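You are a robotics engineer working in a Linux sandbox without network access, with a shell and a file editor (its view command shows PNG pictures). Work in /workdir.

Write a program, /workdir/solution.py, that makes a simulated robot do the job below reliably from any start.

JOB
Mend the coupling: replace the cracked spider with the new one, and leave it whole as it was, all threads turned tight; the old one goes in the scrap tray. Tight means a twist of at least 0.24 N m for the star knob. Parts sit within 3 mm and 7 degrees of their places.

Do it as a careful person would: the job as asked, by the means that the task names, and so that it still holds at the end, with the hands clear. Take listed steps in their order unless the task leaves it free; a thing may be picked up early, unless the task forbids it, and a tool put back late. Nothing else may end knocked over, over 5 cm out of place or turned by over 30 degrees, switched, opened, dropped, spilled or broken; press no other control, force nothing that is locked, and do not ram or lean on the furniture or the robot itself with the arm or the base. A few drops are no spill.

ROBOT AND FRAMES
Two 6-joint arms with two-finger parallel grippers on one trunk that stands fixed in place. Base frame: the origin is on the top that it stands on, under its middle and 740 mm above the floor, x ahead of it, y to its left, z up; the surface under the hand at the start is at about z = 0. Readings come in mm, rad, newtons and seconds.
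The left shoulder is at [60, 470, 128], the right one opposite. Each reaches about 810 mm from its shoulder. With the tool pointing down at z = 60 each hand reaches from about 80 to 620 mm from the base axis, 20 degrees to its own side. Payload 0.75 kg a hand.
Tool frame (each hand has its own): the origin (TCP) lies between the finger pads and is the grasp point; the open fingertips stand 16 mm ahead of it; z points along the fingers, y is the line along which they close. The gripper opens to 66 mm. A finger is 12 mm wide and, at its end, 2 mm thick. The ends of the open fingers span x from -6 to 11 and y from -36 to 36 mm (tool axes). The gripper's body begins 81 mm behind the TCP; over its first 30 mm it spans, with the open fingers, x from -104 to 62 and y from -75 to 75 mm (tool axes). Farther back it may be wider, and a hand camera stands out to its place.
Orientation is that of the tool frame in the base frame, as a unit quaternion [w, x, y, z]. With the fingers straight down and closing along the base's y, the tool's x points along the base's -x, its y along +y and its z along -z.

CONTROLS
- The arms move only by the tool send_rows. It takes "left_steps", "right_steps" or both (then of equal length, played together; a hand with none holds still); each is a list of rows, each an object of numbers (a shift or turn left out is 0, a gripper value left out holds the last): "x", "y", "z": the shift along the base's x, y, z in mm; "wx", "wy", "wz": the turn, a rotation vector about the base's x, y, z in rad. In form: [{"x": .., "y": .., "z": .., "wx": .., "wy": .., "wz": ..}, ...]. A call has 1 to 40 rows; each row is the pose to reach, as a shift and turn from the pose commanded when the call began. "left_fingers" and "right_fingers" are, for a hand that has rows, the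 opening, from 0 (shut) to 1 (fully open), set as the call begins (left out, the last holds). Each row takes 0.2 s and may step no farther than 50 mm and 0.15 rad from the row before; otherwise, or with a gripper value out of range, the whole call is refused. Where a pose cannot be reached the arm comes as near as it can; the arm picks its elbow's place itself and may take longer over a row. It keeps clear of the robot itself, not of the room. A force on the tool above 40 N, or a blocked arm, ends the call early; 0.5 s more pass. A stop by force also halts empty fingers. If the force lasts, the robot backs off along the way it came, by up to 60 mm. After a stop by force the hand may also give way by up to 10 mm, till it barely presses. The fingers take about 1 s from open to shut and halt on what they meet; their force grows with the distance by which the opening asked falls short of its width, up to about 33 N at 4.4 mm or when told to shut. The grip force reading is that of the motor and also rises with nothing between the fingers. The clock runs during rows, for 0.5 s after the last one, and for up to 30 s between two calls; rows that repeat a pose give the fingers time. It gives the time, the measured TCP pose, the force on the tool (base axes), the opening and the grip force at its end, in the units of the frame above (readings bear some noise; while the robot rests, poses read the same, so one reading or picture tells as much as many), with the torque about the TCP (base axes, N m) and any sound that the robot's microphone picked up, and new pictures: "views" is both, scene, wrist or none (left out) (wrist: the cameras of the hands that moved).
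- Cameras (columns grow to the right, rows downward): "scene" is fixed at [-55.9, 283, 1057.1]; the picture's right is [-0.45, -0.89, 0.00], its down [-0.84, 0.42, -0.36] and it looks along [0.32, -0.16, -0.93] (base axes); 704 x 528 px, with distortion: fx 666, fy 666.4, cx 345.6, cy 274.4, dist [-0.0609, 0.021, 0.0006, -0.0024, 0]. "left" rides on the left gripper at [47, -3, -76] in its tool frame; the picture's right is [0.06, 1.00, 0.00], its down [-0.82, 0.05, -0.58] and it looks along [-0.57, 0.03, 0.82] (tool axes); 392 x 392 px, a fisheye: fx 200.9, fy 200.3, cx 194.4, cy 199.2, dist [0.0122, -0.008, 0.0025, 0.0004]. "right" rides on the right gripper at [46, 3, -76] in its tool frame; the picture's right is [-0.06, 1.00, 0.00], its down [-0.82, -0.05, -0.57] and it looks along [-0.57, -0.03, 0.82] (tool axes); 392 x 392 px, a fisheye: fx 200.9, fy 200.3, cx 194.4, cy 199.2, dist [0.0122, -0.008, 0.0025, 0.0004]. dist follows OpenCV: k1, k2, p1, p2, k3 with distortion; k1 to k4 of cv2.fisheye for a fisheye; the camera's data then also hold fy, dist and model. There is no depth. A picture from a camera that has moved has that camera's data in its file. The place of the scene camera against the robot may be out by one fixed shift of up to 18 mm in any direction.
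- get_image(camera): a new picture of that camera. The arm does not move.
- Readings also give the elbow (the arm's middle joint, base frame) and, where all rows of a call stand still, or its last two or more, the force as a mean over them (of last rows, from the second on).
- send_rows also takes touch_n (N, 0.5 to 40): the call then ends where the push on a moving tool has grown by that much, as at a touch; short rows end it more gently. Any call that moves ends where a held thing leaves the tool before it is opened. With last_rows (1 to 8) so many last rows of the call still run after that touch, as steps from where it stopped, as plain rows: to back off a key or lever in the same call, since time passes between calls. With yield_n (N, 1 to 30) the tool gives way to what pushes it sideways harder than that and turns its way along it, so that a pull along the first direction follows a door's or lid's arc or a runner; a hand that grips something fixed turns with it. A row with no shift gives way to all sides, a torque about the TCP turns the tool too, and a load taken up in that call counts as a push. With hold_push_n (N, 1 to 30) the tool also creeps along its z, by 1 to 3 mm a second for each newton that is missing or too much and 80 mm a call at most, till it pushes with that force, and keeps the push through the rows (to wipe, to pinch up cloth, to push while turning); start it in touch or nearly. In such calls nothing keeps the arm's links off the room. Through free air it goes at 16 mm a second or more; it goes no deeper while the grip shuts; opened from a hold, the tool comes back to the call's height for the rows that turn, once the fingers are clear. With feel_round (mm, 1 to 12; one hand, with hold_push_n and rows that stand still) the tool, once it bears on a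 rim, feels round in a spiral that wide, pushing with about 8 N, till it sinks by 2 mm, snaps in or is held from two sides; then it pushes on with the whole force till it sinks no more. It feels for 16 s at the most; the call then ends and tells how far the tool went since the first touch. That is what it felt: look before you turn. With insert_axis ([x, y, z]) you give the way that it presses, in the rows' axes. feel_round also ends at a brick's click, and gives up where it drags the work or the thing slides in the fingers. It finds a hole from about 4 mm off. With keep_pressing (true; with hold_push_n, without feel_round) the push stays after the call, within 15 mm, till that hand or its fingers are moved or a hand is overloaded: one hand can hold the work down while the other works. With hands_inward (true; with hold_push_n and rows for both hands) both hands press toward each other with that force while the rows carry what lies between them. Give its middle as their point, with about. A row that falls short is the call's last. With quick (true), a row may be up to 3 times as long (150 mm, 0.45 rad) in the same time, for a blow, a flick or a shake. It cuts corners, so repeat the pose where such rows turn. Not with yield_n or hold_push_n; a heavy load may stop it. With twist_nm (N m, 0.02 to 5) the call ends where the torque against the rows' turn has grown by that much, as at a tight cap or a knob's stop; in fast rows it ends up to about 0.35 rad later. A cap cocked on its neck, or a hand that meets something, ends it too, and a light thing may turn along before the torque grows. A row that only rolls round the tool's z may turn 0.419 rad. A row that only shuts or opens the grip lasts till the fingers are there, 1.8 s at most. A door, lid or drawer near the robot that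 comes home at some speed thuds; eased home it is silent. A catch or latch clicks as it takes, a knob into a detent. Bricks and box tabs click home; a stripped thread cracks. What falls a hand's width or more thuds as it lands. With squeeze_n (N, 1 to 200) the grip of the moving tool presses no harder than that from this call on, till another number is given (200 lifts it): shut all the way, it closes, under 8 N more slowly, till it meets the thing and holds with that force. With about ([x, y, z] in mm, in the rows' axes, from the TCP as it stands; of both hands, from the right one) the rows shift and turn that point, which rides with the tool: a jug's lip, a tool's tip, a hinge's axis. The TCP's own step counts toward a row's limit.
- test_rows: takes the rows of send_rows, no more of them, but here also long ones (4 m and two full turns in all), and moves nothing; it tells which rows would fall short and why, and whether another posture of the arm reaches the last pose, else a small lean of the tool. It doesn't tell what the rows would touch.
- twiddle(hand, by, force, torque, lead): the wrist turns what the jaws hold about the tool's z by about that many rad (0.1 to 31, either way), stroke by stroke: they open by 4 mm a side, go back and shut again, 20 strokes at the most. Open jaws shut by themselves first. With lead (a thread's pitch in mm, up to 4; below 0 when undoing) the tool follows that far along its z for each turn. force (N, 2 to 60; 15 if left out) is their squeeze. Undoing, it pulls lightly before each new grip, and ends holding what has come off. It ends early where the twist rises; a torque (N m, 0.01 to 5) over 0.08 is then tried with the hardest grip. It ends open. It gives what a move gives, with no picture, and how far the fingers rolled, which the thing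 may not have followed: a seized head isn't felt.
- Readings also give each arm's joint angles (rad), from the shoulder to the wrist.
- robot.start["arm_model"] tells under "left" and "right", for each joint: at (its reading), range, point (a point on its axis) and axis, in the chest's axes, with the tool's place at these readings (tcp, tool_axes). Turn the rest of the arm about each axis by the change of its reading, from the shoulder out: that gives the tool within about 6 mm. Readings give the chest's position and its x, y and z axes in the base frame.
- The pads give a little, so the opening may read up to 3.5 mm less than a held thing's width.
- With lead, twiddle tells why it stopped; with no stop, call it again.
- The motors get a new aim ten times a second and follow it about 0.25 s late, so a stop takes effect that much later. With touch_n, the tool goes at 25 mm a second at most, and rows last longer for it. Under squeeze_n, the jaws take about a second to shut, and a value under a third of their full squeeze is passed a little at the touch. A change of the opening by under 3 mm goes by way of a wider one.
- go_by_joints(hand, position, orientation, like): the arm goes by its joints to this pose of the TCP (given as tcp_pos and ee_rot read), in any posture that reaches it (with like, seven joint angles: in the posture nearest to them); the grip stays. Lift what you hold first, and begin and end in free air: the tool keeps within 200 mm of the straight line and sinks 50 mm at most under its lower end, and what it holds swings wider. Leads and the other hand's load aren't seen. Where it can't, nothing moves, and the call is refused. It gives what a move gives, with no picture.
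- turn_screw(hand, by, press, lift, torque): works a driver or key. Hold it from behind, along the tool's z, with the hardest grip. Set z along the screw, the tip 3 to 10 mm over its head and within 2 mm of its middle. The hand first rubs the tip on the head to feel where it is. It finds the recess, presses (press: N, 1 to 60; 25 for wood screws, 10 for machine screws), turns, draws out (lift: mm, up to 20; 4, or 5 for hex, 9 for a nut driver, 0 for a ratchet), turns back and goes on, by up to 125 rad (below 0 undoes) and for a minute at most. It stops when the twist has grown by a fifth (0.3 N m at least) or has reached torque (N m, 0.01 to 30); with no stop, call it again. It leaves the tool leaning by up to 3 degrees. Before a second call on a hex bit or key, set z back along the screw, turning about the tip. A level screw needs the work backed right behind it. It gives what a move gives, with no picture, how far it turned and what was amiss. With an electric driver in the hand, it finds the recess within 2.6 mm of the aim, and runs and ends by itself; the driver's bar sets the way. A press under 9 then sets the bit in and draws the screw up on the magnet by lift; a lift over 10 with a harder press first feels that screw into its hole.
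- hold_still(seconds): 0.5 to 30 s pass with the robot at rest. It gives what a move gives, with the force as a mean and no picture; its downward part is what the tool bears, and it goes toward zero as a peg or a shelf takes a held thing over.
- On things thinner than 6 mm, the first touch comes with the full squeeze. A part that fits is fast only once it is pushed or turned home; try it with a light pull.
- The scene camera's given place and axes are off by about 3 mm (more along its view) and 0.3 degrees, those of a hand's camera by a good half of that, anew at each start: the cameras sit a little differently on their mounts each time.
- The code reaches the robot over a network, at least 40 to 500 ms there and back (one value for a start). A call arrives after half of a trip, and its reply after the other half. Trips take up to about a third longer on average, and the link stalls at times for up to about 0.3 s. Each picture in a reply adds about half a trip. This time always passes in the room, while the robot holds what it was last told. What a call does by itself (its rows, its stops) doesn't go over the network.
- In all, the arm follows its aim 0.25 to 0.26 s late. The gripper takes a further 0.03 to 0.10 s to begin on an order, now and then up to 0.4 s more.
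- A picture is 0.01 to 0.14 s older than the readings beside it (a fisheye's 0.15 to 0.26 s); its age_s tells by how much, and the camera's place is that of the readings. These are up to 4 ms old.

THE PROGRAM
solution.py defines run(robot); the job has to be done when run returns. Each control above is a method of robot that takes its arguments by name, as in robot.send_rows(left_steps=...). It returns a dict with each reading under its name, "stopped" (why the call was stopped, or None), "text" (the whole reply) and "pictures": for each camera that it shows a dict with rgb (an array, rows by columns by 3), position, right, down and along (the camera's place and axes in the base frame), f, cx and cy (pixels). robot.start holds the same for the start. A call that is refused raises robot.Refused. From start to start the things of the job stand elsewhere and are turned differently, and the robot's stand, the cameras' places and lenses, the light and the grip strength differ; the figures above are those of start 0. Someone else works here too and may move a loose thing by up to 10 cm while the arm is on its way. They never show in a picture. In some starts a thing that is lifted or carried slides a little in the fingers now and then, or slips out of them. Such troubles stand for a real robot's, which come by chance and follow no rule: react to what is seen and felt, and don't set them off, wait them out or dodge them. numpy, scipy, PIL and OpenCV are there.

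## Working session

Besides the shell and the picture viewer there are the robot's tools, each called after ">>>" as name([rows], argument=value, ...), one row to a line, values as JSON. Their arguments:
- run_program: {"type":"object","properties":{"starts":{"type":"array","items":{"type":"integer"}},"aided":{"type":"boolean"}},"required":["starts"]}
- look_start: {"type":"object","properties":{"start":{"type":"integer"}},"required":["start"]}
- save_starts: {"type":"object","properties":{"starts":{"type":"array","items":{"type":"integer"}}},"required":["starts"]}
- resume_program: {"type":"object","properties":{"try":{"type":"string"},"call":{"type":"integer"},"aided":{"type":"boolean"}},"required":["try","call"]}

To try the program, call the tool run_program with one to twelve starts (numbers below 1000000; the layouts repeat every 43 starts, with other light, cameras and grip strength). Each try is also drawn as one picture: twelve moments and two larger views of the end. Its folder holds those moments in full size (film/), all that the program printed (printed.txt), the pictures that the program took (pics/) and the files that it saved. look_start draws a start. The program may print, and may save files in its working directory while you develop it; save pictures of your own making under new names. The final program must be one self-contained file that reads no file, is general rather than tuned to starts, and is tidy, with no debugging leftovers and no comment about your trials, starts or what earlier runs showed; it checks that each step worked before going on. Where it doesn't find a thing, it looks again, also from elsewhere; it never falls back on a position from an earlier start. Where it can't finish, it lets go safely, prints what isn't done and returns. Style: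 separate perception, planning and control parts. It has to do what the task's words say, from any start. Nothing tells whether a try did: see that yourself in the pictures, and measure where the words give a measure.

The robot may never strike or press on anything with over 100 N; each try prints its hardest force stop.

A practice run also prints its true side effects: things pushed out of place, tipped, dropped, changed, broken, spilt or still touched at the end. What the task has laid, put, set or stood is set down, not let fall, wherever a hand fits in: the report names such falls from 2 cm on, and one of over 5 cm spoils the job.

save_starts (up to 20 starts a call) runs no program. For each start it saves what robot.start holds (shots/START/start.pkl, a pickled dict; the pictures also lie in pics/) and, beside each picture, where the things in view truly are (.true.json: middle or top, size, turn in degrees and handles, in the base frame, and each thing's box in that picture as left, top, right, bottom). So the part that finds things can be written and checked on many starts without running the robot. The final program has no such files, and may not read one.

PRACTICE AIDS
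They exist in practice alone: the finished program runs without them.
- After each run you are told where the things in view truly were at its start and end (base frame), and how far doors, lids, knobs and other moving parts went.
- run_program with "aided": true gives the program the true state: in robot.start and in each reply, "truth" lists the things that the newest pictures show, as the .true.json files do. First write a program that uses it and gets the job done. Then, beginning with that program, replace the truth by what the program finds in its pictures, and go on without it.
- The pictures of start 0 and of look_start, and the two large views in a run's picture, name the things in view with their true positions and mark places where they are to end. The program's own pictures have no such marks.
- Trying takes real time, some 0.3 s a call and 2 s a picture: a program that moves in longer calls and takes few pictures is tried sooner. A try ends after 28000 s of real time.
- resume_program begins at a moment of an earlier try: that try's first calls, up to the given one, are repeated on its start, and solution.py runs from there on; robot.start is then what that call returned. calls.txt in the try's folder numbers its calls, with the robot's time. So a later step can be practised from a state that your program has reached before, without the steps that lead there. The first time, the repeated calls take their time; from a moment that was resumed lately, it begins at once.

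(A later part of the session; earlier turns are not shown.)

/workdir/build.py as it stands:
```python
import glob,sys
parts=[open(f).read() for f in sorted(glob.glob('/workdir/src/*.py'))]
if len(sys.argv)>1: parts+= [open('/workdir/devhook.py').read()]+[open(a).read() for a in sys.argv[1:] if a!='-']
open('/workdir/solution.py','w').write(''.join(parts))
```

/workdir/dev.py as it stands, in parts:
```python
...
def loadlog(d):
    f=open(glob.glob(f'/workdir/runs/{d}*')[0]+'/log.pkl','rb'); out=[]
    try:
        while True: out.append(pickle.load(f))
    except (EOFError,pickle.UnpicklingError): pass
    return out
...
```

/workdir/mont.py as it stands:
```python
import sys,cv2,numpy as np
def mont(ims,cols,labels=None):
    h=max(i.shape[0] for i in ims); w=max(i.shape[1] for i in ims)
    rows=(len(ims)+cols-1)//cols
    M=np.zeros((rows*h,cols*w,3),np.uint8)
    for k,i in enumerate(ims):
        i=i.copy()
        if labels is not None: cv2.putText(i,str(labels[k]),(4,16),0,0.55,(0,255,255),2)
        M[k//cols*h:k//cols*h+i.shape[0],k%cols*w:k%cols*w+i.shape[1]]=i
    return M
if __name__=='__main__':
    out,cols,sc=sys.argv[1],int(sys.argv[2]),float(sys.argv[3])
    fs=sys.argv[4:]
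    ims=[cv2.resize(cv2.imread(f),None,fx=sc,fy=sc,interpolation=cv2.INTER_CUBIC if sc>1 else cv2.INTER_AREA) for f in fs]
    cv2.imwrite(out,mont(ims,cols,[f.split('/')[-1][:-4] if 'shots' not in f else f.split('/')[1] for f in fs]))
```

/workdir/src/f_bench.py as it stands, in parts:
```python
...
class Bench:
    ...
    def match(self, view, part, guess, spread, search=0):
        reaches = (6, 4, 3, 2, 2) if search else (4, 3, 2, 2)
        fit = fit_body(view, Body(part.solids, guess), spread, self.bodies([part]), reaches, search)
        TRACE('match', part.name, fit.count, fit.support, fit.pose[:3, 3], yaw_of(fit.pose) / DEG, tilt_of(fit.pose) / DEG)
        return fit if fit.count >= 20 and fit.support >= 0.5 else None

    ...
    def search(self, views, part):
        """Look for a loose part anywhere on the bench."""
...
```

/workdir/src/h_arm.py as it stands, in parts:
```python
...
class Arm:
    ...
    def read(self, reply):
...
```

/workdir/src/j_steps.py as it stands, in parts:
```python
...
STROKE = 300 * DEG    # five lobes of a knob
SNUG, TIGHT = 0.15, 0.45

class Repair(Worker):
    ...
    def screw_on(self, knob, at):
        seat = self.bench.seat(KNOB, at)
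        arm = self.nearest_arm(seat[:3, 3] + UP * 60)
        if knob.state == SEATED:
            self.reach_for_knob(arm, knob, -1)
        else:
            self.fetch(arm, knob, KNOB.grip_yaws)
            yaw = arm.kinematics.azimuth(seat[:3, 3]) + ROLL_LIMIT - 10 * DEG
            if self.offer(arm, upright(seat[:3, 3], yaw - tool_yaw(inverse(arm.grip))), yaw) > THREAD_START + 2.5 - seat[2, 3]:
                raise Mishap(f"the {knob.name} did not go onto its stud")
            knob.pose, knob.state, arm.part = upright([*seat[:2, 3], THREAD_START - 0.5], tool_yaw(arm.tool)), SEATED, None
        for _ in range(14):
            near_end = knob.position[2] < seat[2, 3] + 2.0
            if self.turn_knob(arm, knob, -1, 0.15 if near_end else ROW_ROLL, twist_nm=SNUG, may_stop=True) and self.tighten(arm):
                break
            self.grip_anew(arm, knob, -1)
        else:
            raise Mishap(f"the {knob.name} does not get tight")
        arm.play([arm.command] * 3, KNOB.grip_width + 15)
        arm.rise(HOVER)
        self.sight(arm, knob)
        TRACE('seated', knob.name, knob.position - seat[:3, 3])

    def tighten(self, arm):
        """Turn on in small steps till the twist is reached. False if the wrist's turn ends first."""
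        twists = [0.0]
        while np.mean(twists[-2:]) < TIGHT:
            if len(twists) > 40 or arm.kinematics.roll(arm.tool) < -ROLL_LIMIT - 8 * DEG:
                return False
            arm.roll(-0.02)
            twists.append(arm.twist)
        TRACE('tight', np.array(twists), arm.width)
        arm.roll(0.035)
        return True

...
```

```bash
cd /workdir && sed -i 's/^SNUG, TIGHT = 0.15, 0.45/SNUG, TIGHT = 0.2, 0.5/; s/0.15 if near_end else ROW_ROLL/0.25 if near_end else ROW_ROLL/; s/arm.roll(-0.02)/arm.roll(-0.035)/; s/arm.roll(0.035)/arm.roll(0.05)/' src/j_steps.py && python3 build.py -
cat > summ.py <<'E'
import sys,glob,re
for d in sorted(glob.glob(f'/workdir/runs/{sys.argv[1]}*'),key=lambda d:int(d.split('start')[1])):
    L=open(d+'/trace.txt').read().split('\n'); print('==',d.split('/')[-1],[l for l in L if ' F [' in l][:1], 'last:',[l for l in L if 'STEP' in l][-1:][0][:60] if any('STEP' in l for l in L) else '')
    for i,l in enumerate(L):
        if re.search('MISHAP|HUNT|EVENT',l) and 'torque grew' not in l: print('   ',l[:int(sys.argv[2]) if len(sys.argv)>2 else 150])
        if 'FAILED' in l: print('   ',l[:15],[x for x in L[i:] if x and not x.startswith((' ','['))][-1:])
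E
```

```text
(no output)
```

>>> run_program(starts=[0,1,2,3,4,5,6,7,8,9,10,11], aided=true)

```text
start 0: the program ran to its end; ended at 480 s after 223 calls; force stops 0; side effects: worn spider is still touched; picture: runs/013_start0/film.png
truly, at the start (base frame, mm): new spider middle [340.0, 231.0, 8.0], turned 11.0 degrees; upper hub middle [245.0, 50.0, 114.0], turned -90.0 degrees; bearing bridge middle [245.0, 50.0, 131.0], turned -90.0 degrees; star knob middle [245.0, 125.0, 148.0], turned -90.0 degrees; star knob middle [245.0, -25.0, 148.0], turned -90.0 degrees; cracked spider middle [245.0, 50.0, 83.0], turned -90.0 degrees; scrap tray top [345.0, -200.0, 4.0], turned -94.0 degrees; scrap tray middle [345.0, -200.0, 15.0], turned -94.0 degrees; leaflet middle [525.0, 298.0, 133.0], turned -93.0 degrees; inner plate middle [305.0, -400.0, 16.0], turned -89.0 degrees; inner plate middle [365.0, -400.0, 16.0], turned -92.0 degrees; plate rest middle [365.0, -400.0, 7.0], turned -90.0 degrees
truly, at the end (base frame, mm): new spider middle [340.0, 231.0, 8.0], turned 11.0 degrees; upper hub middle [194.0, 260.0, 37.0], turned -63.0 degrees; bearing bridge middle [10.0, 211.0, 6.0], turned -92.0 degrees; star knob middle [105.0, 179.0, 11.0], turned -32.0 degrees; star knob middle [177.0, -171.0, 11.0], turned -121.0 degrees; cracked spider middle [117.0, 82.0, 28.0], turned -62.0 degrees; scrap tray top [345.0, -200.0, 4.0], turned -94.0 degrees; scrap tray middle [345.0, -200.0, 15.0], turned -94.0 degrees; leaflet middle [525.0, 298.0, 133.0], turned -93.0 degrees
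ep()
  File "solution.py", line 1571, in scrap
    raise Failure("the scrap tray is out of reach")
<run_path>.Failure: the scrap tray is out of reach

start 1: the program ran to its end; ended at 782 s after 368 calls; force stops 0; side effects: upper hub is still touched; picture: runs/013_start1/film.png
truly, at the start (base frame, mm): new spider middle [288.0, 248.0, 8.0], turned -93.0 degrees; upper hub middle [245.0, 50.0, 114.0], turned -90.0 degrees; bearing bridge middle [245.0, 50.0, 131.0], turned -90.0 degrees; star knob middle [245.0, 125.0, 148.0], turned -90.0 degrees; star knob middle [245.0, -25.0, 148.0], turned -90.0 degrees; cracked spider middle [245.0, 50.0, 83.0], turned -90.0 degrees; scrap tray top [345.0, -200.0, 4.0], turned -94.0 degrees; leaflet middle [500.0, 187.0, 133.0], turned -97.0 degrees; inner plate middle [305.0, -400.0, 16.0], turned -89.0 degrees; inner plate middle [365.0, -400.0, 16.0], turned -92.0 degrees; pin link middle [210.0, -505.0, 23.0], turned -93.0 degrees; plate rest middle [365.0, -400.0, 7.0], turned -90.0 degrees; inner plate middle [425.0, -400.0, 16.0], turned -89.0 degrees; bush link middle [415.0, -520.0, 14.0], turned -88.0 degrees; pin link middle [210.0, -635.0, 23.0], turned -86.0 degrees; bush link middle [419.0, -650.0, 14.0], turned -94.0 degrees
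truly, at the end (base frame, mm): new spider middle [245.0, 49.0, 83.0], turned -90.0 degrees; upper hub middle [245.0, 49.0, 128.0], turned -165.0 degrees; bearing bridge middle [9.0, 213.0, 6.0], turned -88.0 degrees; star knob middle [105.0, 201.0, 11.0], turned -88.0 degrees; star knob middle [169.0, -164.0, 11.0], turned -117.0 degrees; cracked spider middle [345.0, -201.0, 12.0], turned -174.0 degrees; scrap tray top [345.0, -200.0, 4.0], turned -94.0 degrees; inner plate middle [305.0, -400.0, 16.0], turned -89.0 degrees; leaflet middle [500.0, 187.0, 133.0], turned -97.0 degrees; scrap tray middle [345.0, -200.0, 15.0], turned -94.0 degrees; pin link middle [210.0, -505.0, 23.0], turned -93.0 degrees; inner plate middle [365.0, -400.0, 16.0], turned -92.0 degrees; plate rest middle [365.0, -400.0, 7.0], turned -90.0 degrees; inner plate middle [425.0, -400.0, 16.0], turned -89.0 degrees; bush link middle [415.0, -520.0, 14.0], turned -88.0 degrees; pin link middle [210.0, -635.0, 23.0], turned -86.0 degrees
 step()
  File "solution.py", line 1593, in fit
    raise Mishap(f"the {part.name} did not go home")
<run_path>.Mishap: the upper hub did not go home

start 2: the program ran to its end; ended at 409 s after 194 calls; force stops 0; side effects: worn spider is still touched; picture: runs/013_start2/film.png
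truly, at the start (base frame, mm): new spider middle [221.0, 182.0, 8.0], turned 168.0 degrees; upper hub middle [245.0, -50.0, 114.0], turned -90.0 degrees; bearing bridge middle [245.0, -50.0, 131.0], turned -90.0 degrees; star knob middle [245.0, 25.0, 148.0], turned -90.0 degrees; star knob middle [245.0, -125.0, 148.0], turned -90.0 degrees; cracked spider middle [245.0, -50.0, 83.0], turned -90.0 degrees; scrap tray top [223.0, -220.0, 4.0], turned 14.0 degrees; scrap tray middle [223.0, -220.0, 15.0], turned 14.0 degrees; leaflet middle [489.0, 229.0, 133.0], turned -84.0 degrees; inner plate middle [305.0, -500.0, 16.0], turned -89.0 degrees; inner plate middle [365.0, -500.0, 16.0], turned -92.0 degrees; plate rest middle [365.0, -500.0, 7.0], turned -90.0 degrees; inner plate middle [425.0, -500.0, 16.0], turned -89.0 degrees
truly, at the end (base frame, mm): new spider middle [221.0, 182.0, 8.0], turned 168.0 degrees; upper hub middle [382.0, -221.0, 37.0], turned -149.0 degrees; bearing bridge middle [73.0, -189.0, 6.0], turned -89.0 degrees; star knob middle [94.0, 181.0, 11.0], turned -28.0 degrees; star knob middle [407.0, -126.0, 11.0], turned -59.0 degrees; cracked spider middle [245.0, -48.0, 107.0], turned -90.0 degrees; scrap tray top [223.0, -220.0, 4.0], turned 14.0 degrees; scrap tray middle [223.0, -220.0, 15.0], turned 14.0 degrees; leaflet middle [489.0, 229.0, 133.0], turned -84.0 degrees
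ep()
  File "solution.py", line 1571, in scrap
    raise Failure("the scrap tray is out of reach")
<run_path>.Failure: the scrap tray is out of reach

start 3: the program ran to its end; ended at 934 s after 400 calls; force stops 3, the hardest at 40 N; side effects: new spider is still touched; picture: runs/013_start3/film.png
truly, at the start (base frame, mm): new spider middle [359.0, 31.0, 8.0], turned 112.0 degrees; upper hub middle [245.0, -50.0, 114.0], turned -90.0 degrees; bearing bridge middle [245.0, -50.0, 131.0], turned -90.0 degrees; star knob middle [245.0, 25.0, 148.0], turned -90.0 degrees; star knob middle [245.0, -125.0, 148.0], turned -90.0 degrees; cracked spider middle [245.0, -50.0, 83.0], turned -90.0 degrees; scrap tray top [345.0, -300.0, 4.0], turned -94.0 degrees; scrap tray middle [345.0, -300.0, 15.0], turned -94.0 degrees; leaflet middle [554.0, 199.0, 133.0], turned -88.0 degrees; inner plate middle [305.0, -500.0, 16.0], turned -89.0 degrees; inner plate middle [365.0, -500.0, 16.0], turned -92.0 degrees; plate rest middle [365.0, -500.0, 7.0], turned -90.0 degrees; inner plate middle [425.0, -500.0, 16.0], turned -89.0 degrees
truly, at the end (base frame, mm): new spider middle [245.0, -52.0, 94.0], turned 90.0 degrees; upper hub middle [209.0, -257.0, 37.0], turned -180.0 degrees; bearing bridge middle [95.0, -186.0, 6.0], turned -90.0 degrees; star knob middle [292.0, 161.0, 11.0], turned -89.0 degrees; star knob middle [403.0, -129.0, 11.0], turned 2.0 degrees; cracked spider middle [345.0, -300.0, 12.0], turned -164.0 degrees; scrap tray top [345.0, -300.0, 4.0], turned -94.0 degrees; scrap tray middle [345.0, -300.0, 15.0], turned -94.0 degrees; leaflet middle [554.0, 199.0, 133.0], turned -88.0 degrees
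step()
  File "solution.py", line 1593, in fit
    raise Mishap(f"the {part.name} did not go home")
<run_path>.Mishap: the new spider did not go home

start 4: the program ran to its end; ended at 689 s after 345 calls; force stops 0; side effects: new spider is still touched; picture: runs/013_start4/film.png
truly, at the start (base frame, mm): new spider middle [420.0, 54.0, 8.0], turned 158.0 degrees; upper hub middle [295.0, 100.0, 114.0], turned -90.0 degrees; bearing bridge middle [295.0, 100.0, 131.0], turned -90.0 degrees; star knob middle [295.0, 175.0, 148.0], turned -90.0 degrees; star knob middle [295.0, 25.0, 148.0], turned -90.0 degrees; cracked spider middle [295.0, 100.0, 83.0], turned -90.0 degrees; scrap tray top [395.0, -150.0, 4.0], turned -94.0 degrees; pin link middle [260.0, -455.0, 23.0], turned -93.0 degrees; inner plate middle [355.0, -350.0, 16.0], turned -89.0 degrees; pin link middle [260.0, -585.0, 23.0], turned -86.0 degrees; inner plate middle [415.0, -350.0, 16.0], turned -92.0 degrees; bush link middle [465.0, -470.0, 14.0], turned -88.0 degrees; plate rest middle [415.0, -350.0, 7.0], turned -90.0 degrees; inner plate middle [475.0, -350.0, 16.0], turned -89.0 degrees; bush link middle [469.0, -600.0, 14.0], turned -94.0 degrees; pin cap middle [260.0, -705.0, 8.0], turned 90.0 degrees
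truly, at the end (base frame, mm): new spider middle [295.0, 100.0, 95.0], turned 147.0 degrees; upper hub middle [209.0, 294.0, 37.0], turned -58.0 degrees; bearing bridge middle [55.0, 196.0, 6.0], turned -90.0 degrees; star knob middle [152.0, 185.0, 11.0], turned 151.0 degrees; star knob middle [332.0, 309.0, 11.0], turned -30.0 degrees; cracked spider middle [394.0, -150.0, 12.0], turned -174.0 degrees; scrap tray top [396.0, -149.0, 4.0], turned -94.0 degrees; pin link middle [260.0, -455.0, 23.0], turned -93.0 degrees; scrap tray middle [396.0, -149.0, 15.0], turned -94.0 degrees; inner plate middle [355.0, -350.0, 16.0], turned -89.0 degrees; pin link middle [260.0, -585.0, 23.0], turned -86.0 degrees; inner plate middle [415.0, -350.0, 16.0], turned -92.0 degrees; plate rest middle [415.0, -350.0, 7.0], turned -90.0 degrees; bush link middle [465.0, -470.0, 14.0], turned -88.0 degrees; inner plate middle [475.0, -350.0, 16.0], turned -89.0 degrees; pin cap middle [260.0, -705.0, 8.0], turned 90.0 degrees
step()
  File "solution.py", line 1593, in fit
    raise Mishap(f"the {part.name} did not go home")
<run_path>.Mishap: the new spider did not go home

start 5: the program ran to its end; ended at 888 s after 422 calls; force stops 0; side effects: upper hub is still touched; picture: runs/013_start5/film.png
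truly, at the start (base frame, mm): new spider middle [186.0, 90.0, 8.0], turned -154.0 degrees; upper hub middle [295.0, 100.0, 114.0], turned -90.0 degrees; bearing bridge middle [295.0, 100.0, 131.0], turned -90.0 degrees; star knob middle [295.0, 175.0, 148.0], turned -90.0 degrees; star knob middle [295.0, 25.0, 148.0], turned -90.0 degrees; cracked spider middle [295.0, 100.0, 83.0], turned -90.0 degrees; scrap tray top [395.0, -150.0, 4.0], turned -94.0 degrees; pin link middle [260.0, -455.0, 23.0], turned -93.0 degrees; inner plate middle [355.0, -350.0, 16.0], turned -89.0 degrees; pin link middle [260.0, -585.0, 23.0], turned -86.0 degrees; leaflet middle [527.0, 304.0, 133.0], turned -109.0 degrees; inner plate middle [415.0, -350.0, 16.0], turned -92.0 degrees; bush link middle [465.0, -470.0, 14.0], turned -88.0 degrees; plate rest middle [415.0, -350.0, 7.0], turned -90.0 degrees; inner plate middle [475.0, -350.0, 16.0], turned -89.0 degrees; bush link middle [469.0, -600.0, 14.0], turned -94.0 degrees
truly, at the end (base frame, mm): new spider middle [295.0, 100.0, 83.0], turned 151.0 degrees; upper hub middle [295.0, 99.0, 126.0], turned -146.0 degrees; bearing bridge middle [162.0, -56.0, 6.0], turned -60.0 degrees; star knob middle [145.0, 213.0, 11.0], turned -150.0 degrees; star knob middle [34.0, 194.0, 11.0], turned -149.0 degrees; cracked spider middle [394.0, -150.0, 12.0], turned 6.0 degrees; scrap tray top [395.0, -150.0, 4.0], turned -94.0 degrees; pin link middle [260.0, -455.0, 23.0], turned -93.0 degrees; scrap tray middle [395.0, -150.0, 15.0], turned -94.0 degrees; leaflet middle [527.0, 304.0, 133.0], turned -109.0 degrees; inner plate middle [355.0, -350.0, 16.0], turned -89.0 degrees; pin link middle [260.0, -585.0, 23.0], turned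 -86.0 degrees; inner plate middle [415.0, -350.0, 16.0], turned -92.0 degrees; plate rest middle [415.0, -350.0, 7.0], turned -90.0 degrees; bush link middle [465.0, -470.0, 14.0], turned -88.0 degrees; inner plate middle [475.0, -350.0, 16.0], turned -89.0 degrees
 step()
  File "solution.py", line 1593, in fit
    raise Mishap(f"the {part.name} did not go home")
<run_path>.Mishap: the upper hub did not go home

start 6: the program ran to its end; ended at 435 s after 197 calls; force stops 0; side effects: none; picture: runs/013_start6/film.png
truly, at the start (base frame, mm): new spider middle [317.0, -29.0, 8.0], turned -47.0 degrees; upper hub middle [195.0, -50.0, 114.0], turned -90.0 degrees; bearing bridge middle [195.0, -50.0, 131.0], turned -90.0 degrees; star knob middle [195.0, 25.0, 148.0], turned -90.0 degrees; star knob middle [195.0, -125.0, 148.0], turned -90.0 degrees; cracked spider middle [195.0, -50.0, 83.0], turned -90.0 degrees; scrap tray top [295.0, -300.0, 4.0], turned -94.0 degrees; scrap tray middle [295.0, -300.0, 15.0], turned -94.0 degrees; leaflet middle [510.0, 23.0, 133.0], turned -90.0 degrees; inner plate middle [255.0, -500.0, 16.0], turned -89.0 degrees; inner plate middle [315.0, -500.0, 16.0], turned -92.0 degrees; plate rest middle [315.0, -500.0, 7.0], turned -90.0 degrees; inner plate middle [375.0, -500.0, 16.0], turned -89.0 degrees
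truly, at the end (base frame, mm): new spider middle [317.0, -29.0, 8.0], turned -47.0 degrees; upper hub middle [195.0, -50.0, 114.0], turned -90.0 degrees; bearing bridge middle [-80.0, -198.0, 6.0], turned -59.0 degrees; star knob middle [224.0, 169.0, 11.0], turned -150.0 degrees; star knob middle [46.0, -189.0, 11.0], turned -38.0 degrees; cracked spider middle [195.0, -50.0, 83.0], turned -90.0 degrees; scrap tray top [295.0, -300.0, 4.0], turned -94.0 degrees; inner plate middle [255.0, -500.0, 16.0], turned -89.0 degrees; inner plate middle [315.0, -500.0, 16.0], turned -92.0 degrees; plate rest middle [315.0, -500.0, 7.0], turned -90.0 degrees; scrap tray middle [295.0, -300.0, 15.0], turned -94.0 degrees; inner plate middle [375.0, -500.0, 16.0], turned -89.0 degrees; pin link middle [160.0, -605.0, 23.0], turned -93.0 degrees; bush link middle [365.0, -620.0, 14.0], turned -88.0 degrees; pin link middle [160.0, -735.0, 23.0], turned -86.0 degrees; leaflet middle [510.0, 23.0, 133.0], turned -90.0 degrees
~~~~~^^^^^^
  File "solution.py", line 1299, in hunt
    raise Failure(f"the {part.name} was not found")
<run_path>.Failure: the bridge was not found

start 7: the program ran to its end; ended at 673 s after 345 calls; force stops 0; side effects: upper hub is still touched; upper hub does not stay where it was left; picture: runs/013_start7/film.png
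truly, at the start (base frame, mm): new spider middle [207.0, -3.0, 8.0], turned 108.0 degrees; upper hub middle [295.0, -50.0, 114.0], turned -90.0 degrees; bearing bridge middle [295.0, -50.0, 131.0], turned -90.0 degrees; star knob middle [295.0, 25.0, 148.0], turned -90.0 degrees; star knob middle [295.0, -125.0, 148.0], turned -90.0 degrees; cracked spider middle [295.0, -50.0, 83.0], turned -90.0 degrees; scrap tray top [395.0, -300.0, 4.0], turned -94.0 degrees; scrap tray middle [395.0, -300.0, 15.0], turned -94.0 degrees; leaflet middle [552.0, 223.0, 133.0], turned -96.0 degrees; inner plate middle [355.0, -500.0, 16.0], turned -89.0 degrees; inner plate middle [415.0, -500.0, 16.0], turned -92.0 degrees; plate rest middle [415.0, -500.0, 7.0], turned -90.0 degrees
truly, at the end (base frame, mm): new spider middle [295.0, -50.0, 83.0], turned 31.0 degrees; upper hub middle [295.0, -48.0, 125.0], turned -86.0 degrees; bearing bridge middle [143.0, -172.0, 6.0], turned -90.0 degrees; star knob middle [287.0, 175.0, 11.0], turned -30.0 degrees; star knob middle [448.0, -133.0, 11.0], turned -91.0 degrees; cracked spider middle [392.0, -300.0, 12.0], turned -163.0 degrees; scrap tray middle [395.0, -300.0, 15.0], turned -94.0 degrees; leaflet middle [552.0, 223.0, 133.0], turned -96.0 degrees
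 step()
  File "solution.py", line 1593, in fit
    raise Mishap(f"the {part.name} did not go home")
<run_path>.Mishap: the upper hub did not go home

start 8: the program ran to its end; ended at 997 s after 495 calls; force stops 0; side effects: none; picture: runs/013_start8/film.png
truly, at the start (base frame, mm): new spider middle [252.0, 289.0, 8.0], turned -92.0 degrees; upper hub middle [245.0, 50.0, 114.0], turned -90.0 degrees; bearing bridge middle [245.0, 50.0, 131.0], turned -90.0 degrees; star knob middle [245.0, 125.0, 148.0], turned -90.0 degrees; star knob middle [245.0, -25.0, 148.0], turned -90.0 degrees; cracked spider middle [245.0, 50.0, 83.0], turned -90.0 degrees; scrap tray top [345.0, -200.0, 4.0], turned -94.0 degrees; leaflet middle [531.0, 246.0, 133.0], turned -87.0 degrees; scrap tray middle [345.0, -200.0, 15.0], turned -94.0 degrees
truly, at the end (base frame, mm): new spider middle [245.0, 50.0, 83.0], turned -149.0 degrees; upper hub middle [245.0, 50.0, 114.0], turned -88.0 degrees; bearing bridge middle [244.0, 50.0, 131.0], turned -90.0 degrees; star knob middle [245.0, 125.0, 147.0], turned 124.0 degrees; star knob middle [245.0, -25.0, 147.0], turned -119.0 degrees; cracked spider middle [344.0, -202.0, 12.0], turned -163.0 degrees; scrap tray top [345.0, -200.0, 4.0], turned -94.0 degrees; inner plate middle [305.0, -400.0, 16.0], turned -89.0 degrees; pin link middle [210.0, -505.0, 23.0], turned -93.0 degrees; inner plate middle [365.0, -400.0, 16.0], turned -92.0 degrees; plate rest middle [365.0, -400.0, 7.0], turned -90.0 degrees; inner plate middle [425.0, -400.0, 16.0], turned -89.0 degrees; bush link middle [415.0, -520.0, 14.0], turned -88.0 degrees; pin link middle [210.0, -635.0, 23.0], turned -86.0 degrees; scrap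 tray middle [345.0, -200.0, 15.0], turned -94.0 degrees; bush link middle [419.0, -650.0, 14.0], turned -94.0 degrees
The coupling is mended.

start 9: the program ran to its end; ended at 1051 s after 507 calls; force stops 0; side effects: none; picture: runs/013_start9/film.png
truly, at the start (base frame, mm): new spider middle [286.0, 268.0, 8.0], turned -23.0 degrees; upper hub middle [295.0, 0.0, 114.0], turned -90.0 degrees; bearing bridge middle [295.0, 0.0, 131.0], turned -90.0 degrees; star knob middle [295.0, 75.0, 148.0], turned -90.0 degrees; star knob middle [295.0, -75.0, 148.0], turned -90.0 degrees; cracked spider middle [295.0, 0.0, 83.0], turned -90.0 degrees; scrap tray top [395.0, -250.0, 4.0], turned -94.0 degrees; scrap tray middle [395.0, -250.0, 15.0], turned -94.0 degrees; leaflet middle [543.0, 129.0, 133.0], turned -98.0 degrees; inner plate middle [355.0, -450.0, 16.0], turned -89.0 degrees
truly, at the end (base frame, mm): new spider middle [295.0, 0.0, 83.0], turned -30.0 degrees; upper hub middle [295.0, 0.0, 114.0], turned -90.0 degrees; bearing bridge middle [295.0, 0.0, 131.0], turned -90.0 degrees; star knob middle [295.0, 75.0, 147.0], turned -84.0 degrees; star knob middle [295.0, -75.0, 147.0], turned 1.0 degrees; cracked spider middle [394.0, -251.0, 12.0], turned -164.0 degrees; scrap tray top [396.0, -250.0, 4.0], turned -94.0 degrees; inner plate middle [355.0, -450.0, 16.0], turned -89.0 degrees; pin link middle [260.0, -555.0, 23.0], turned -93.0 degrees; inner plate middle [415.0, -450.0, 16.0], turned -92.0 degrees; plate rest middle [415.0, -450.0, 7.0], turned -90.0 degrees; inner plate middle [475.0, -450.0, 16.0], turned -89.0 degrees; scrap tray middle [396.0, -250.0, 15.0], turned -94.0 degrees; pin link middle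 [260.0, -685.0, 23.0], turned -86.0 degrees; bush link middle [465.0, -570.0, 14.0], turned -88.0 degrees
The coupling is mended.

start 10: the program ran to its end; ended at 1229 s after 525 calls; force stops 0; side effects: none; picture: runs/013_start10/film.png
truly, at the start (base frame, mm): new spider middle [337.0, 252.0, 8.0], turned -142.0 degrees; upper hub middle [245.0, -50.0, 114.0], turned -90.0 degrees; bearing bridge middle [245.0, -50.0, 131.0], turned -90.0 degrees; star knob middle [245.0, 25.0, 148.0], turned -90.0 degrees; star knob middle [245.0, -125.0, 148.0], turned -90.0 degrees; cracked spider middle [245.0, -50.0, 83.0], turned -90.0 degrees; scrap tray top [345.0, -300.0, 4.0], turned -94.0 degrees; scrap tray middle [345.0, -300.0, 15.0], turned -94.0 degrees; leaflet middle [525.0, 181.0, 133.0], turned -91.0 degrees; inner plate middle [305.0, -500.0, 16.0], turned -89.0 degrees; inner plate middle [365.0, -500.0, 16.0], turned -92.0 degrees; plate rest middle [365.0, -500.0, 7.0], turned -90.0 degrees; inner plate middle [425.0, -500.0, 16.0], turned -89.0 degrees
truly, at the end (base frame, mm): new spider middle [245.0, -50.0, 83.0], turned 29.0 degrees; upper hub middle [245.0, -50.0, 114.0], turned -91.0 degrees; bearing bridge middle [244.0, -50.0, 131.0], turned -90.0 degrees; star knob middle [245.0, 25.0, 147.0], turned 41.0 degrees; star knob middle [245.0, -125.0, 147.0], turned -14.0 degrees; cracked spider middle [343.0, -301.0, 12.0], turned -163.0 degrees; scrap tray top [345.0, -300.0, 4.0], turned -94.0 degrees; inner plate middle [305.0, -500.0, 16.0], turned -89.0 degrees; inner plate middle [365.0, -500.0, 16.0], turned -92.0 degrees; pin link middle [210.0, -605.0, 23.0], turned -93.0 degrees; plate rest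 middle [365.0, -500.0, 7.0], turned -90.0 degrees; scrap tray middle [345.0, -300.0, 15.0], turned -94.0 degrees; inner plate middle [425.0, -500.0, 16.0], turned -89.0 degrees; bush link middle [415.0, -620.0, 14.0], turned -88.0 degrees; pin link middle [210.0, -735.0, 23.0], turned -86.0 degrees; leaflet middle [525.0, 181.0, 133.0], turned -91.0 degrees
The coupling is mended.

start 11: the program ran to its end; ended at 1063 s after 451 calls; force stops 0; side effects: none; picture: runs/013_start11/film.png
truly, at the start (base frame, mm): new spider middle [199.0, 165.0, 8.0], turned 145.0 degrees; upper hub middle [195.0, -50.0, 114.0], turned -90.0 degrees; bearing bridge middle [195.0, -50.0, 131.0], turned -90.0 degrees; star knob middle [195.0, 25.0, 148.0], turned -90.0 degrees; star knob middle [195.0, -125.0, 148.0], turned -90.0 degrees; cracked spider middle [195.0, -50.0, 83.0], turned -90.0 degrees; scrap tray top [295.0, -300.0, 4.0], turned -94.0 degrees; scrap tray middle [295.0, -300.0, 15.0], turned -94.0 degrees; inner plate middle [255.0, -500.0, 16.0], turned -89.0 degrees; inner plate middle [315.0, -500.0, 16.0], turned -92.0 degrees; plate rest middle [315.0, -500.0, 7.0], turned -90.0 degrees; inner plate middle [375.0, -500.0, 16.0], turned -89.0 degrees; leaflet middle [508.0, 97.0, 133.0], turned -88.0 degrees
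truly, at the end (base frame, mm): new spider middle [79.0, 116.0, 8.0], turned 149.0 degrees; upper hub middle [146.0, -245.0, 37.0], turned 180.0 degrees; bearing bridge middle [-75.0, -190.0, 6.0], turned -60.0 degrees; star knob middle [315.0, 138.0, 11.0], turned 150.0 degrees; star knob middle [49.0, -181.0, 11.0], turned -30.0 degrees; cracked spider middle [293.0, -301.0, 12.0], turned 176.0 degrees; scrap tray top [296.0, -300.0, 4.0], turned -94.0 degrees; scrap tray middle [296.0, -300.0, 15.0], turned -94.0 degrees; leaflet middle [508.0, 97.0, 133.0], turned -88.0 degrees
lasp
    raise Mishap(f"the fingers did not close rightly on the {part.name}")
<run_path>.Mishap: the fingers did not close rightly on the new spider
```

```bash
cd /workdir && python3 summ.py 013 130 | awk '{k=$0; sub(/\[[0-9]+\]/,"",k); if(k==p){n++} else {if(n)print "      (x"n" more)"; print; n=0}; p=k}'
```

```text
== 013_start0 ['[22] F [251.57  56.92   0.  ] -87.97'] last: [184] STEP put the cracked spider in the scrap tray 404.0 32
    [223] FAILED Tr ['<run_path>.Failure: the scrap tray is out of reach']
== 013_start1 ['[22] F [245.98  28.79   0.  ] -92.13'] last: [273] STEP fit the upper hub 612.4 542.3
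    [280] MISHAP the upper hub has been moved
    [291] MISHAP the upper hub is not where it was
    [293] HUNT upper hub
    [317] MISHAP the upper hub did not go home
      (x5 more)
    [368] FAILED Tr ['<run_path>.Mishap: the upper hub did not go home']
== 013_start2 ['[22] F [242.34 -48.92   0.  ] -91.12'] last: [180] STEP put the cracked spider in the scrap tray 175.1 38
    [194] FAILED Tr ['<run_path>.Failure: the scrap tray is out of reach']
== 013_start3 ['[22] F [256.73 -74.58   0.  ] -90.0'] last: [215] STEP fit the new spider 240.5 543.5
    [270] EVENT send_rows 669.3 right hand out of reach, approached as far as the arm can: row 1 (row 1: joint 2 at its end (1 is at t
    [270] MISHAP the right arm was stopped: stopped in row 2 (right hand): the force on the tool passed its limit at 40 N (the reading
    [274] EVENT go_by_joints 677.5 stopped (right hand): the force on the tool passed its limit at 40 N (the readings are from after t
    [305] EVENT send_rows 744.9 right hand out of reach, approached as far as the arm can: row 3 (row 3: the arm is stretched; short b
    [305] MISHAP the right arm was stopped: stopped in row 3 (right hand): the force on the tool passed its limit at 40 N (the reading
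    [335] MISHAP the new spider did not go home
      (x5 more)
    [400] FAILED Tr ['<run_path>.Mishap: the new spider did not go home']
== 013_start4 ['[22] F [293.16  97.03   0.  ] -90.29'] last: [236] STEP fit the new spider 515.5 509.6
    [259] MISHAP the new spider did not go home
      (x7 more)
    [345] FAILED Tr ['<run_path>.Mishap: the new spider did not go home']
== 013_start5 ['[22] F [313.2   99.14   0.  ] -90.84'] last: [299] STEP fit the upper hub 664.0 600.2
    [143] MISHAP the place for the right star knob is not free
    [172] MISHAP the place for the bridge is not free
      (x2 more)
    [304] MISHAP the upper hub has been moved
    [335] MISHAP the upper hub did not go home
      (x6 more)
    [422] FAILED Tr ['<run_path>.Mishap: the upper hub did not go home']
== 013_start6 ['[22] F [215.26 -64.24   0.  ] -90.68'] last: [154] STEP take off the bridge 209.4 341.6
    [177] MISHAP the bridge is not where it was
    [179] HUNT bridge
    [197] FAILED Tr ['<run_path>.Failure: the bridge was not found']
== 013_start7 ['[22] F [285.81 -55.99   0.  ] -89.32'] last: [242] STEP fit the upper hub 191.7 510.8
    [265] MISHAP the upper hub did not go home
      (x7 more)
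    [345] FAILED Tr ['<run_path>.Mishap: the upper hub did not go home']
== 013_start8 ['[22] F [241.77  47.75   0.  ] -93.63'] last: [493] STEP move the hands clear 844.6 990.3
    [292] MISHAP the upper hub did not go home
      (x1 more)
== 013_start9 ['[22] F [304.25  -6.75   0.  ] -91.37'] last: [505] STEP move the hands clear 914.0 1044.7
    [265] MISHAP the new spider has been moved
== 013_start10 ['[22] F [255.84 -42.82   0.  ] -88.61'] last: [523] STEP move the hands clear 1056.1 1222.5
== 013_start11 ['[22] F [211.22 -68.14   0.  ] -89.85'] last: [228] STEP fit the new spider 233.8 542.1
    [276] MISHAP the fingers did not close rightly on the new spider
      (x7 more)
    [451] FAILED Tr ['<run_path>.Mishap: the fingers did not close rightly on the new spider']
```

```bash
cd /workdir && cat > tr.sh <<'E'
#!/bin/bash
# tr.sh run from to [exclude-regex] [width]
awk -v a=$2 -v b=$3 '{ if (match($0,/^\[[0-9]+\]/)) n=substr($0,2,RLENGTH-2)+0; if (n>=a && n<=b) print }' /workdir/runs/$1/trace.txt | grep -v -E "${4:-settle|register|  sink}" | cut -c1-${5:-170}
E
chmod +x tr.sh; ./tr.sh 013_start0 196 223 | grep -v '^ \|^Trace'| head -30; echo; ./tr.sh 013_start2 190 194 | head; echo; ./tr.sh 013_start3 215 276 "settle|register|  sink|match|grip " 420
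```

```text
[196]    TRUTH cracked spider (245.0, 49.0, 106.0) -90.0 0 [98.0, 114.0]
[196] lifted cracked spider [ 0.39 -0.42 -0.54] [ 0.6 -0.1 -7.7]
[197]    TRUTH cracked spider (245.0, 49.0, 107.0) -90.0 0 [99.0, 115.0]
[197] grip cracked spider 99 148 0.76 [-0.66  0.03 19.77] [ 1.2  -1.13] 0.39 54.3
[197] drop inf [ 365.64 -209.28] 0.0
[197] spot cracked spider 2.34 [122.  84.] 43.94 21.23
[197] route [252.06  55.38 116.56] [122.19  84.4   64.78] 10 116.56 0.0
[198]    TRUTH cracked spider (120.0, 83.0, 53.0) -62.0 2 [43.0, 62.0]
[199] grip cracked spider 155 154 0.79 [-0.71  0.08 19.79] [ 1.26 -1.1 ] 0.31 54.3
[200]    TRUTH cracked spider (118.0, 85.0, 14.0) -62.0 2 [5.0, 23.0]
[201]    TRUTH cracked spider (118.0, 81.0, 18.0) -62.0 2 [8.0, 27.0]
[202]    TRUTH cracked spider (117.0, 81.0, 15.0) -62.0 2 [5.0, 24.0]
[203]    TRUTH cracked spider (117.0, 81.0, 12.0) -62.0 2 [3.0, 21.0]
[204]    TRUTH cracked spider (117.0, 81.0, 9.0) -62.0 2 [0.0, 19.0]
[207]    TRUTH cracked spider (117.0, 82.0, 8.0) -62.0 0 [0.0, 16.0]
[209] match cracked spider 94 0.89 [121.86  83.77  -3.3 ] -59.79 0.29
[209] fetch cracked spider 0.87 0.3
[209] route [121.18  82.96  64.16] [230. 440. 290.] 23 290.0 0.0
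[210] route [ 229.83 -439.33  287.42] [121.86  83.73  61.7 ] 30 287.42 0.0
[212] match cracked spider 105 0.88 [121.28  84.47  -3.82] -58.98 0.42
[215] match cracked spider 112 0.86 [121.61  84.29  -3.84] -59.2 0.27
[220] match cracked spider 108 0.78 [121.71  84.17  -3.52] -58.86 0.67
[220] at grip [0.17 0.32 2.01] [-0.13  0.16  0.08]
[221]    TRUTH cracked spider (117.0, 81.0, 8.0) -62.0 0 [0.0, 16.0]
[221] clasp cracked spider 54.7 [1.  8.2 5.3]
[222]    TRUTH cracked spider (117.0, 82.0, 27.0) -62.0 0 [19.0, 35.0]
[222] lifted cracked spider [-0.39  0.77 -0.84] [-0.6  1.3 -5.2]
[223]    TRUTH cracked spider (117.0, 82.0, 28.0) -62.0 0 [20.0, 36.0]
[223] grip cracked spider 100 160 0.78 [-1.78  0.1  18.65] [ 2.94 -0.5 ] -179.22 54.7
[223] drop inf [ 365.64 -209.28] 0.0

[191] match cracked spider 132 0.76 [242.44 -47.65  73.07] -91.14 0.9
[191] at grip [ 0.38 -0.22  0.92] [-0.08 -0.43 -0.2 ]
[192] clasp cracked spider 54.3 [-0.1 -1.8  4.4]
[193]    TRUTH cracked spider (245.0, -48.0, 107.0) -90.0 0 [98.0, 115.0]
[193] lifted cracked spider [ 0.59  1.22 -0.29] [ 1.5  1.2 -5.8]
[194] grip cracked spider 149 150 0.74 [-0.25  0.01 19.07] [2.18 0.62] -179.6 54.3
[194] drop inf [ 202.12 -229.01] 0.0
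[194] drop inf [ 202.12 -229.01] 0.0
[194] FAILED Traceback (most recent call last):
  File "solution.py", line 1683, in run

[215] jaws [(94, 0.98, np.float64(0.3)), (72, 0.75, np.float64(16.0)), (69, 0.68, np.float64(25.4)), (68, 0.64, np.float64(46.2)), (67, 0.64, np.float64(59.8)), (65, 0.63, np.float64(79.5)), (62, 0.65, np.float64(94.1)), (73, 0.76, np.float64(107.6))]
[215] STEP fit the new spider 240.5 543.5
[215] fetch new spider 1.65 1.47
[215] route [255.1  -75.6  151.46] [371.89   7.85  64.6 ] 10 151.46 0.0
[233]    TRUTH new spider (359.0, 31.0, 8.0) 113.0 0 [0.0, 16.0]
[237]    TRUTH new spider (357.0, 30.0, 8.0) 112.0 0 [0.0, 16.0]
[237] clasp new spider 54.2 [ -8.2 -15.8   3.9]
[238]    TRUTH new spider (353.0, 25.0, 16.0) 112.0 2 [6.0, 25.0]
[238] lifted new spider [ -3.02  -4.54 -12.47] [-5.  -8.9 -3.6]
[239] route [368.    -0.24  24.41] [257.   -76.96 129.87] 10 129.87 0.0
[240]    TRUTH new spider (356.0, 29.0, 54.0) 112.0 1 [45.0, 62.0]
[241]    TRUTH new spider (356.0, 29.0, 53.0) 112.0 1 [45.0, 62.0]
[242]    TRUTH new spider (353.0, 23.0, 25.0) 113.0 2 [16.0, 35.0]
[243]    TRUTH new spider (329.0, 26.0, 31.0) 112.0 3 [22.0, 40.0]
[244]    TRUTH new spider (329.0, 25.0, 34.0) 112.0 3 [24.0, 43.0]
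[245]    TRUTH new spider (329.0, 24.0, 31.0) 112.0 3 [22.0, 41.0]
[246]    TRUTH new spider (329.0, 25.0, 31.0) 112.0 3 [21.0, 41.0]
[247]    TRUTH new spider (328.0, 24.0, 30.0) 112.0 3 [20.0, 39.0]
[248] over seat [-85.61 -75.28  73.38] [ -0.59  -2.56 -22.02]
[249]    TRUTH new spider (328.0, 24.0, 32.0) 112.0 3 [22.0, 41.0]
[250]    TRUTH new spider (329.0, 25.0, 32.0) 112.0 3 [23.0, 42.0]
[252]    TRUTH new spider (329.0, 26.0, 33.0) 112.0 3 [23.0, 42.0]
[254]    TRUTH new spider (329.0, 24.0, 30.0) 112.0 3 [20.0, 40.0]
[255]    TRUTH new spider (329.0, 25.0, 30.0) 112.0 3 [20.0, 40.0]
[255] over seat [-85.76 -75.76  73.24] [ -0.51  -2.55 -22.03]
[258]    TRUTH new spider (329.0, 26.0, 30.0) 112.0 3 [21.0, 40.0]
[260]    TRUTH new spider (329.0, 25.0, 33.0) 112.0 3 [23.0, 42.0]
[262] over seat [-85.69 -76.07  71.19] [ -0.72  -2.34 -22.04]
[264]    TRUTH new spider (329.0, 26.0, 28.0) 112.0 3 [19.0, 38.0]
[265]    TRUTH new spider (329.0, 26.0, 26.0) 112.0 3 [16.0, 35.0]
[266]    TRUTH new spider (329.0, 26.0, 24.0) 112.0 3 [14.0, 34.0]
[267]    TRUTH new spider (329.0, 26.0, 21.0) 112.0 3 [12.0, 31.0]
[268]    TRUTH new spider (329.0, 26.0, 19.0) 112.0 3 [9.0, 28.0]
[269]    TRUTH new spider (330.0, 27.0, 17.0) 112.0 3 [7.0, 26.0]
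[269] offered new spider -68.19
[270] EVENT send_rows 669.3 right hand out of reach, approached as far as the arm can: row 1 (row 1: joint 2 at its end (1 is at the shoulder); short by 4.0 mm and 0.017 rad) | stopped in row 2 (right hand): the force on the tool passed its limit at 40 N (the readings are from after the 
[270]    TRUTH new spider (335.0, 33.0, 9.0) 114.0 3 [0.0, 19.0]
[270] MISHAP the right arm was stopped: stopped in row 2 (right hand): the force on the tool passed its limit at 40 N (the readings are from after the stop); the commanded pose is now the measured one
[271]    TRUTH new spider (335.0, 32.0, 9.0) 114.0 3 [0.0, 19.0]
[272]    TRUTH new spider (309.0, 45.0, 72.0) 115.0 3 [62.0, 82.0]
[272] route [320.57  13.47  69.43] [257.02 -76.88 129.83] 10 129.83 0.0
[273]    TRUTH new spider (305.0, 36.0, 76.0) 115.0 6 [65.0, 87.0]
[274] EVENT go_by_joints 677.5 stopped (right hand): the force on the tool passed its limit at 40 N (the readings are from after the stop); the commanded pose is now the measured one
[274]    TRUTH new spider (282.0, -8.0, 109.0) 64.0 77 [78.0, 140.0]
[275]    TRUTH new spider (286.0, 0.0, 119.0) 64.0 79 [88.0, 149.0]
[276]    TRUTH new spider (287.0, -2.0, 94.0) 72.0 76 [64.0, 125.0]
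```

```bash
cd /workdir && cat > t8.py <<'E'
from dev import *
L=loadlog('013_start3'); 
print({k:v for k,v in L[0]['arm_model']['right'].items() if k=='range'})
for i in list(range(216,243)):
    n,k,r=L[i]; print(i,n,len(k.get('right_steps',[])),np.array(r['right_tcp_pos']),np.array(r['right_joint angles']),np.array(r['right_wrist_force']),[l[:110] for l in r['text'].split('\n') if 'reach' in l or 'short' in l or 'clear' in l])
E
python3 t8.py; ./tr.sh 013_start3 216 230 "register|TRUTH|match" 150
```

```text
{'range': [[-3.05433, 3.05433], [-1.81514, 1.22173], [0.0, 0.0], [0.03491, 3.10669], [-3.05433, 3.05433], [-1.8326, 2.19911], [-3.05433, 3.05433]]}
216 send_rows 12 [361.4  20.2  70.9] [ 1.03  1.11  0.    0.26 -0.04  1.84 -0.92] [-4.3 -5.1  0.5] ['right hand out of reach, approached as far as the arm can: row 11 (row 11: the arm is stretched; short by 5.0 ']
217 send_rows 1 [363.5  23.3  77.7] [ 1.03  1.11  0.    0.23 -0.04  1.84 -0.92] [-0.5 -1.4  2.2] []
218 send_rows 8 [361.9  16.4  38.5] [ 1.03  1.    0.    0.58 -0.04  1.62 -0.93] [-3.6 -7.2  2.2] []
219 send_rows 8 [363.8  19.6  33.4] [ 1.03  1.02  0.    0.55 -0.04  1.62 -0.94] [-3.  -4.7  1.8] []
220 send_rows 8 [363.4  19.1  31.6] [ 1.03  1.02  0.    0.56 -0.04  1.62 -0.94] [-0.7 -0.7  3.1] []
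221 send_rows 1 [363.4  19.1  31.3] [ 1.03  1.02  0.    0.56 -0.04  1.62 -0.94] [-1.4 -0.9  1.6] []
222 send_rows 7 [365.2  22.8  15.7] [ 1.03  1.06  0.    0.54 -0.04  1.6  -0.93] [-1.2 -4.8  2.5] []
223 send_rows 8 [366.   22.1  15.4] [ 1.03  1.07  0.    0.52 -0.04  1.62 -0.93] [-2.6 -4.7  7.6] []
224 send_rows 9 [365.5  22.3  15.3] [ 1.03  1.07  0.    0.52 -0.04  1.61 -0.93] [5.3 7.8 9.5] []
225 send_rows 9 [365.1  21.9  15.5] [ 1.03  1.07  0.    0.53 -0.04  1.61 -0.93] [ 5.4 10.3 10. ] []
226 send_rows 1 [365.1  21.9  15.5] [ 1.03  1.07  0.    0.53 -0.04  1.61 -0.93] [5.  8.8 9.7] []
227 send_rows 9 [365.3  21.9  15.5] [ 1.03  1.07  0.    0.53 -0.04  1.61 -0.93] [4.3 8.3 7.9] []
228 send_rows 9 [364.4  20.7  15.9] [ 1.03  1.07  0.    0.53 -0.04  1.62 -0.93] [-1.4 -2.7  8.2] []
229 send_rows 9 [365.4  22.7  15.5] [ 1.03  1.06  0.    0.53 -0.04  1.61 -0.94] [1.9 3.  6.9] []
230 send_rows 9 [365.1  20.6  15.6] [ 1.03  1.06  0.    0.54 -0.04  1.61 -0.93] [ -8.2 -13.1   4.8] []
231 send_rows 1 [365.1  20.6  15.6] [ 1.03  1.06  0.    0.54 -0.04  1.61 -0.93] [ -7.7 -12.5   5.6] []
232 send_rows 9 [364.7  21.2  15.5] [ 1.03  1.06  0.    0.53 -0.04  1.61 -0.93] [2.8 2.3 7.6] []
233 send_rows 9 [364.7  22.1  15.5] [ 1.03  1.06  0.    0.53 -0.04  1.61 -0.93] [3.6 6.7 9.1] []
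234 send_rows 9 [365.5  20.9  15.7] [ 1.03  1.06  0.    0.53 -0.04  1.61 -0.93] [ 4.3  7.1 11.3] []
235 send_rows 9 [363.7  21.6  15.7] [ 1.03  1.07  0.    0.52 -0.04  1.63 -0.93] [-5.4 -9.5  5.5] []
236 send_rows 1 [363.7  21.7  15.7] [ 1.03  1.07  0.    0.52 -0.04  1.63 -0.93] [-4.6 -9.   5.5] []
237 send_rows 5 [365.9  22.4  15.6] [ 1.03  1.08  0.    0.5  -0.04  1.62 -0.93] [ -8.2 -15.8   3.9] []
238 send_rows 8 [363.   18.1  23.5] [ 1.03  1.1   0.    0.44 -0.04  1.7  -0.93] [-5.  -8.9 -3.6] []
239 send_rows 1 [362.9  18.2  23.8] [ 1.03  1.1   0.    0.44 -0.04  1.7  -0.93] [-3.3 -7.7 -3. ] []
240 send_rows 13 [363.6  19.9  61. ] [ 1.03  1.13  0.    0.25 -0.04  1.84 -0.94] [-1.7 -4.4  1. ] ['right hand out of reach, approached as far as the arm can: row 2 (row 2: the arm is stretched; short by 27.0 m']
241 send_rows 1 [363.4  19.7  60.7] [ 1.03  1.13  0.    0.25 -0.04  1.84 -0.94] [-1.1 -3.3  1.6] []
242 send_rows 7 [362.5  16.   33.4] [ 1.03  1.07  0.    0.46 -0.05  1.71 -0.94] [-4.6 -6.5  1. ] []
[218] settle [ 2.96  4.33 -5.  ] [ 0.65 -0.1   0.19] [0. 0. 0. 0. 0. 0.]
[219] settle [0.99 1.19 0.05] [ 0.21 -0.33 -0.23] [ -1.73  26.04 -35.     3.63   0.55  -4.71]
[220] settle [1.41 1.66 1.88] [ 0.43 -0.21 -0.12] [ -1.47  27.51 -35.     2.37  -0.57  -2.62]
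[222] settle [1.61 2.17 1.25] [ 0.34 -0.18  0.04] [ -1.73  28.88 -35.     2.59   0.22  -2.27]
[223] settle [0.82 2.94 1.63] [ 0.63 -0.37  0.18] [ -1.99  35.   -35.     2.74   5.18  -3.03]
[224] settle [1.34 2.71 1.75] [ 0.6  -0.22  0.34] [ -1.57  35.   -35.     2.75   4.14  -3.5 ]
[225] settle [1.74 3.11 1.52] [ 0.63 -0.38  0.18] [ -1.62  35.   -35.     3.27   4.9   -5.38]
[226] at grip [1.83 2.62 2.1 ] [ 0.63 -0.45  0.06]
[227] settle [1.6  2.63 2.07] [ 0.53 -0.31  0.24] [ -1.55  35.   -35.     3.23   5.55  -6.27]
[228] settle [2.52 3.83 1.76] [ 1.01 -0.63  0.14] [ -1.55  35.   -35.     3.21   7.79  -8.28]
[229] settle [1.51 1.81 2.07] [ 0.5  -0.14 -0.16] [ -1.59  35.   -35.     3.07   4.69  -8.94]
[230] settle [1.8  3.89 2.02] [ 0.78 -0.34  0.16] [ -2.03  35.   -35.     3.8    5.91  -8.57]
```

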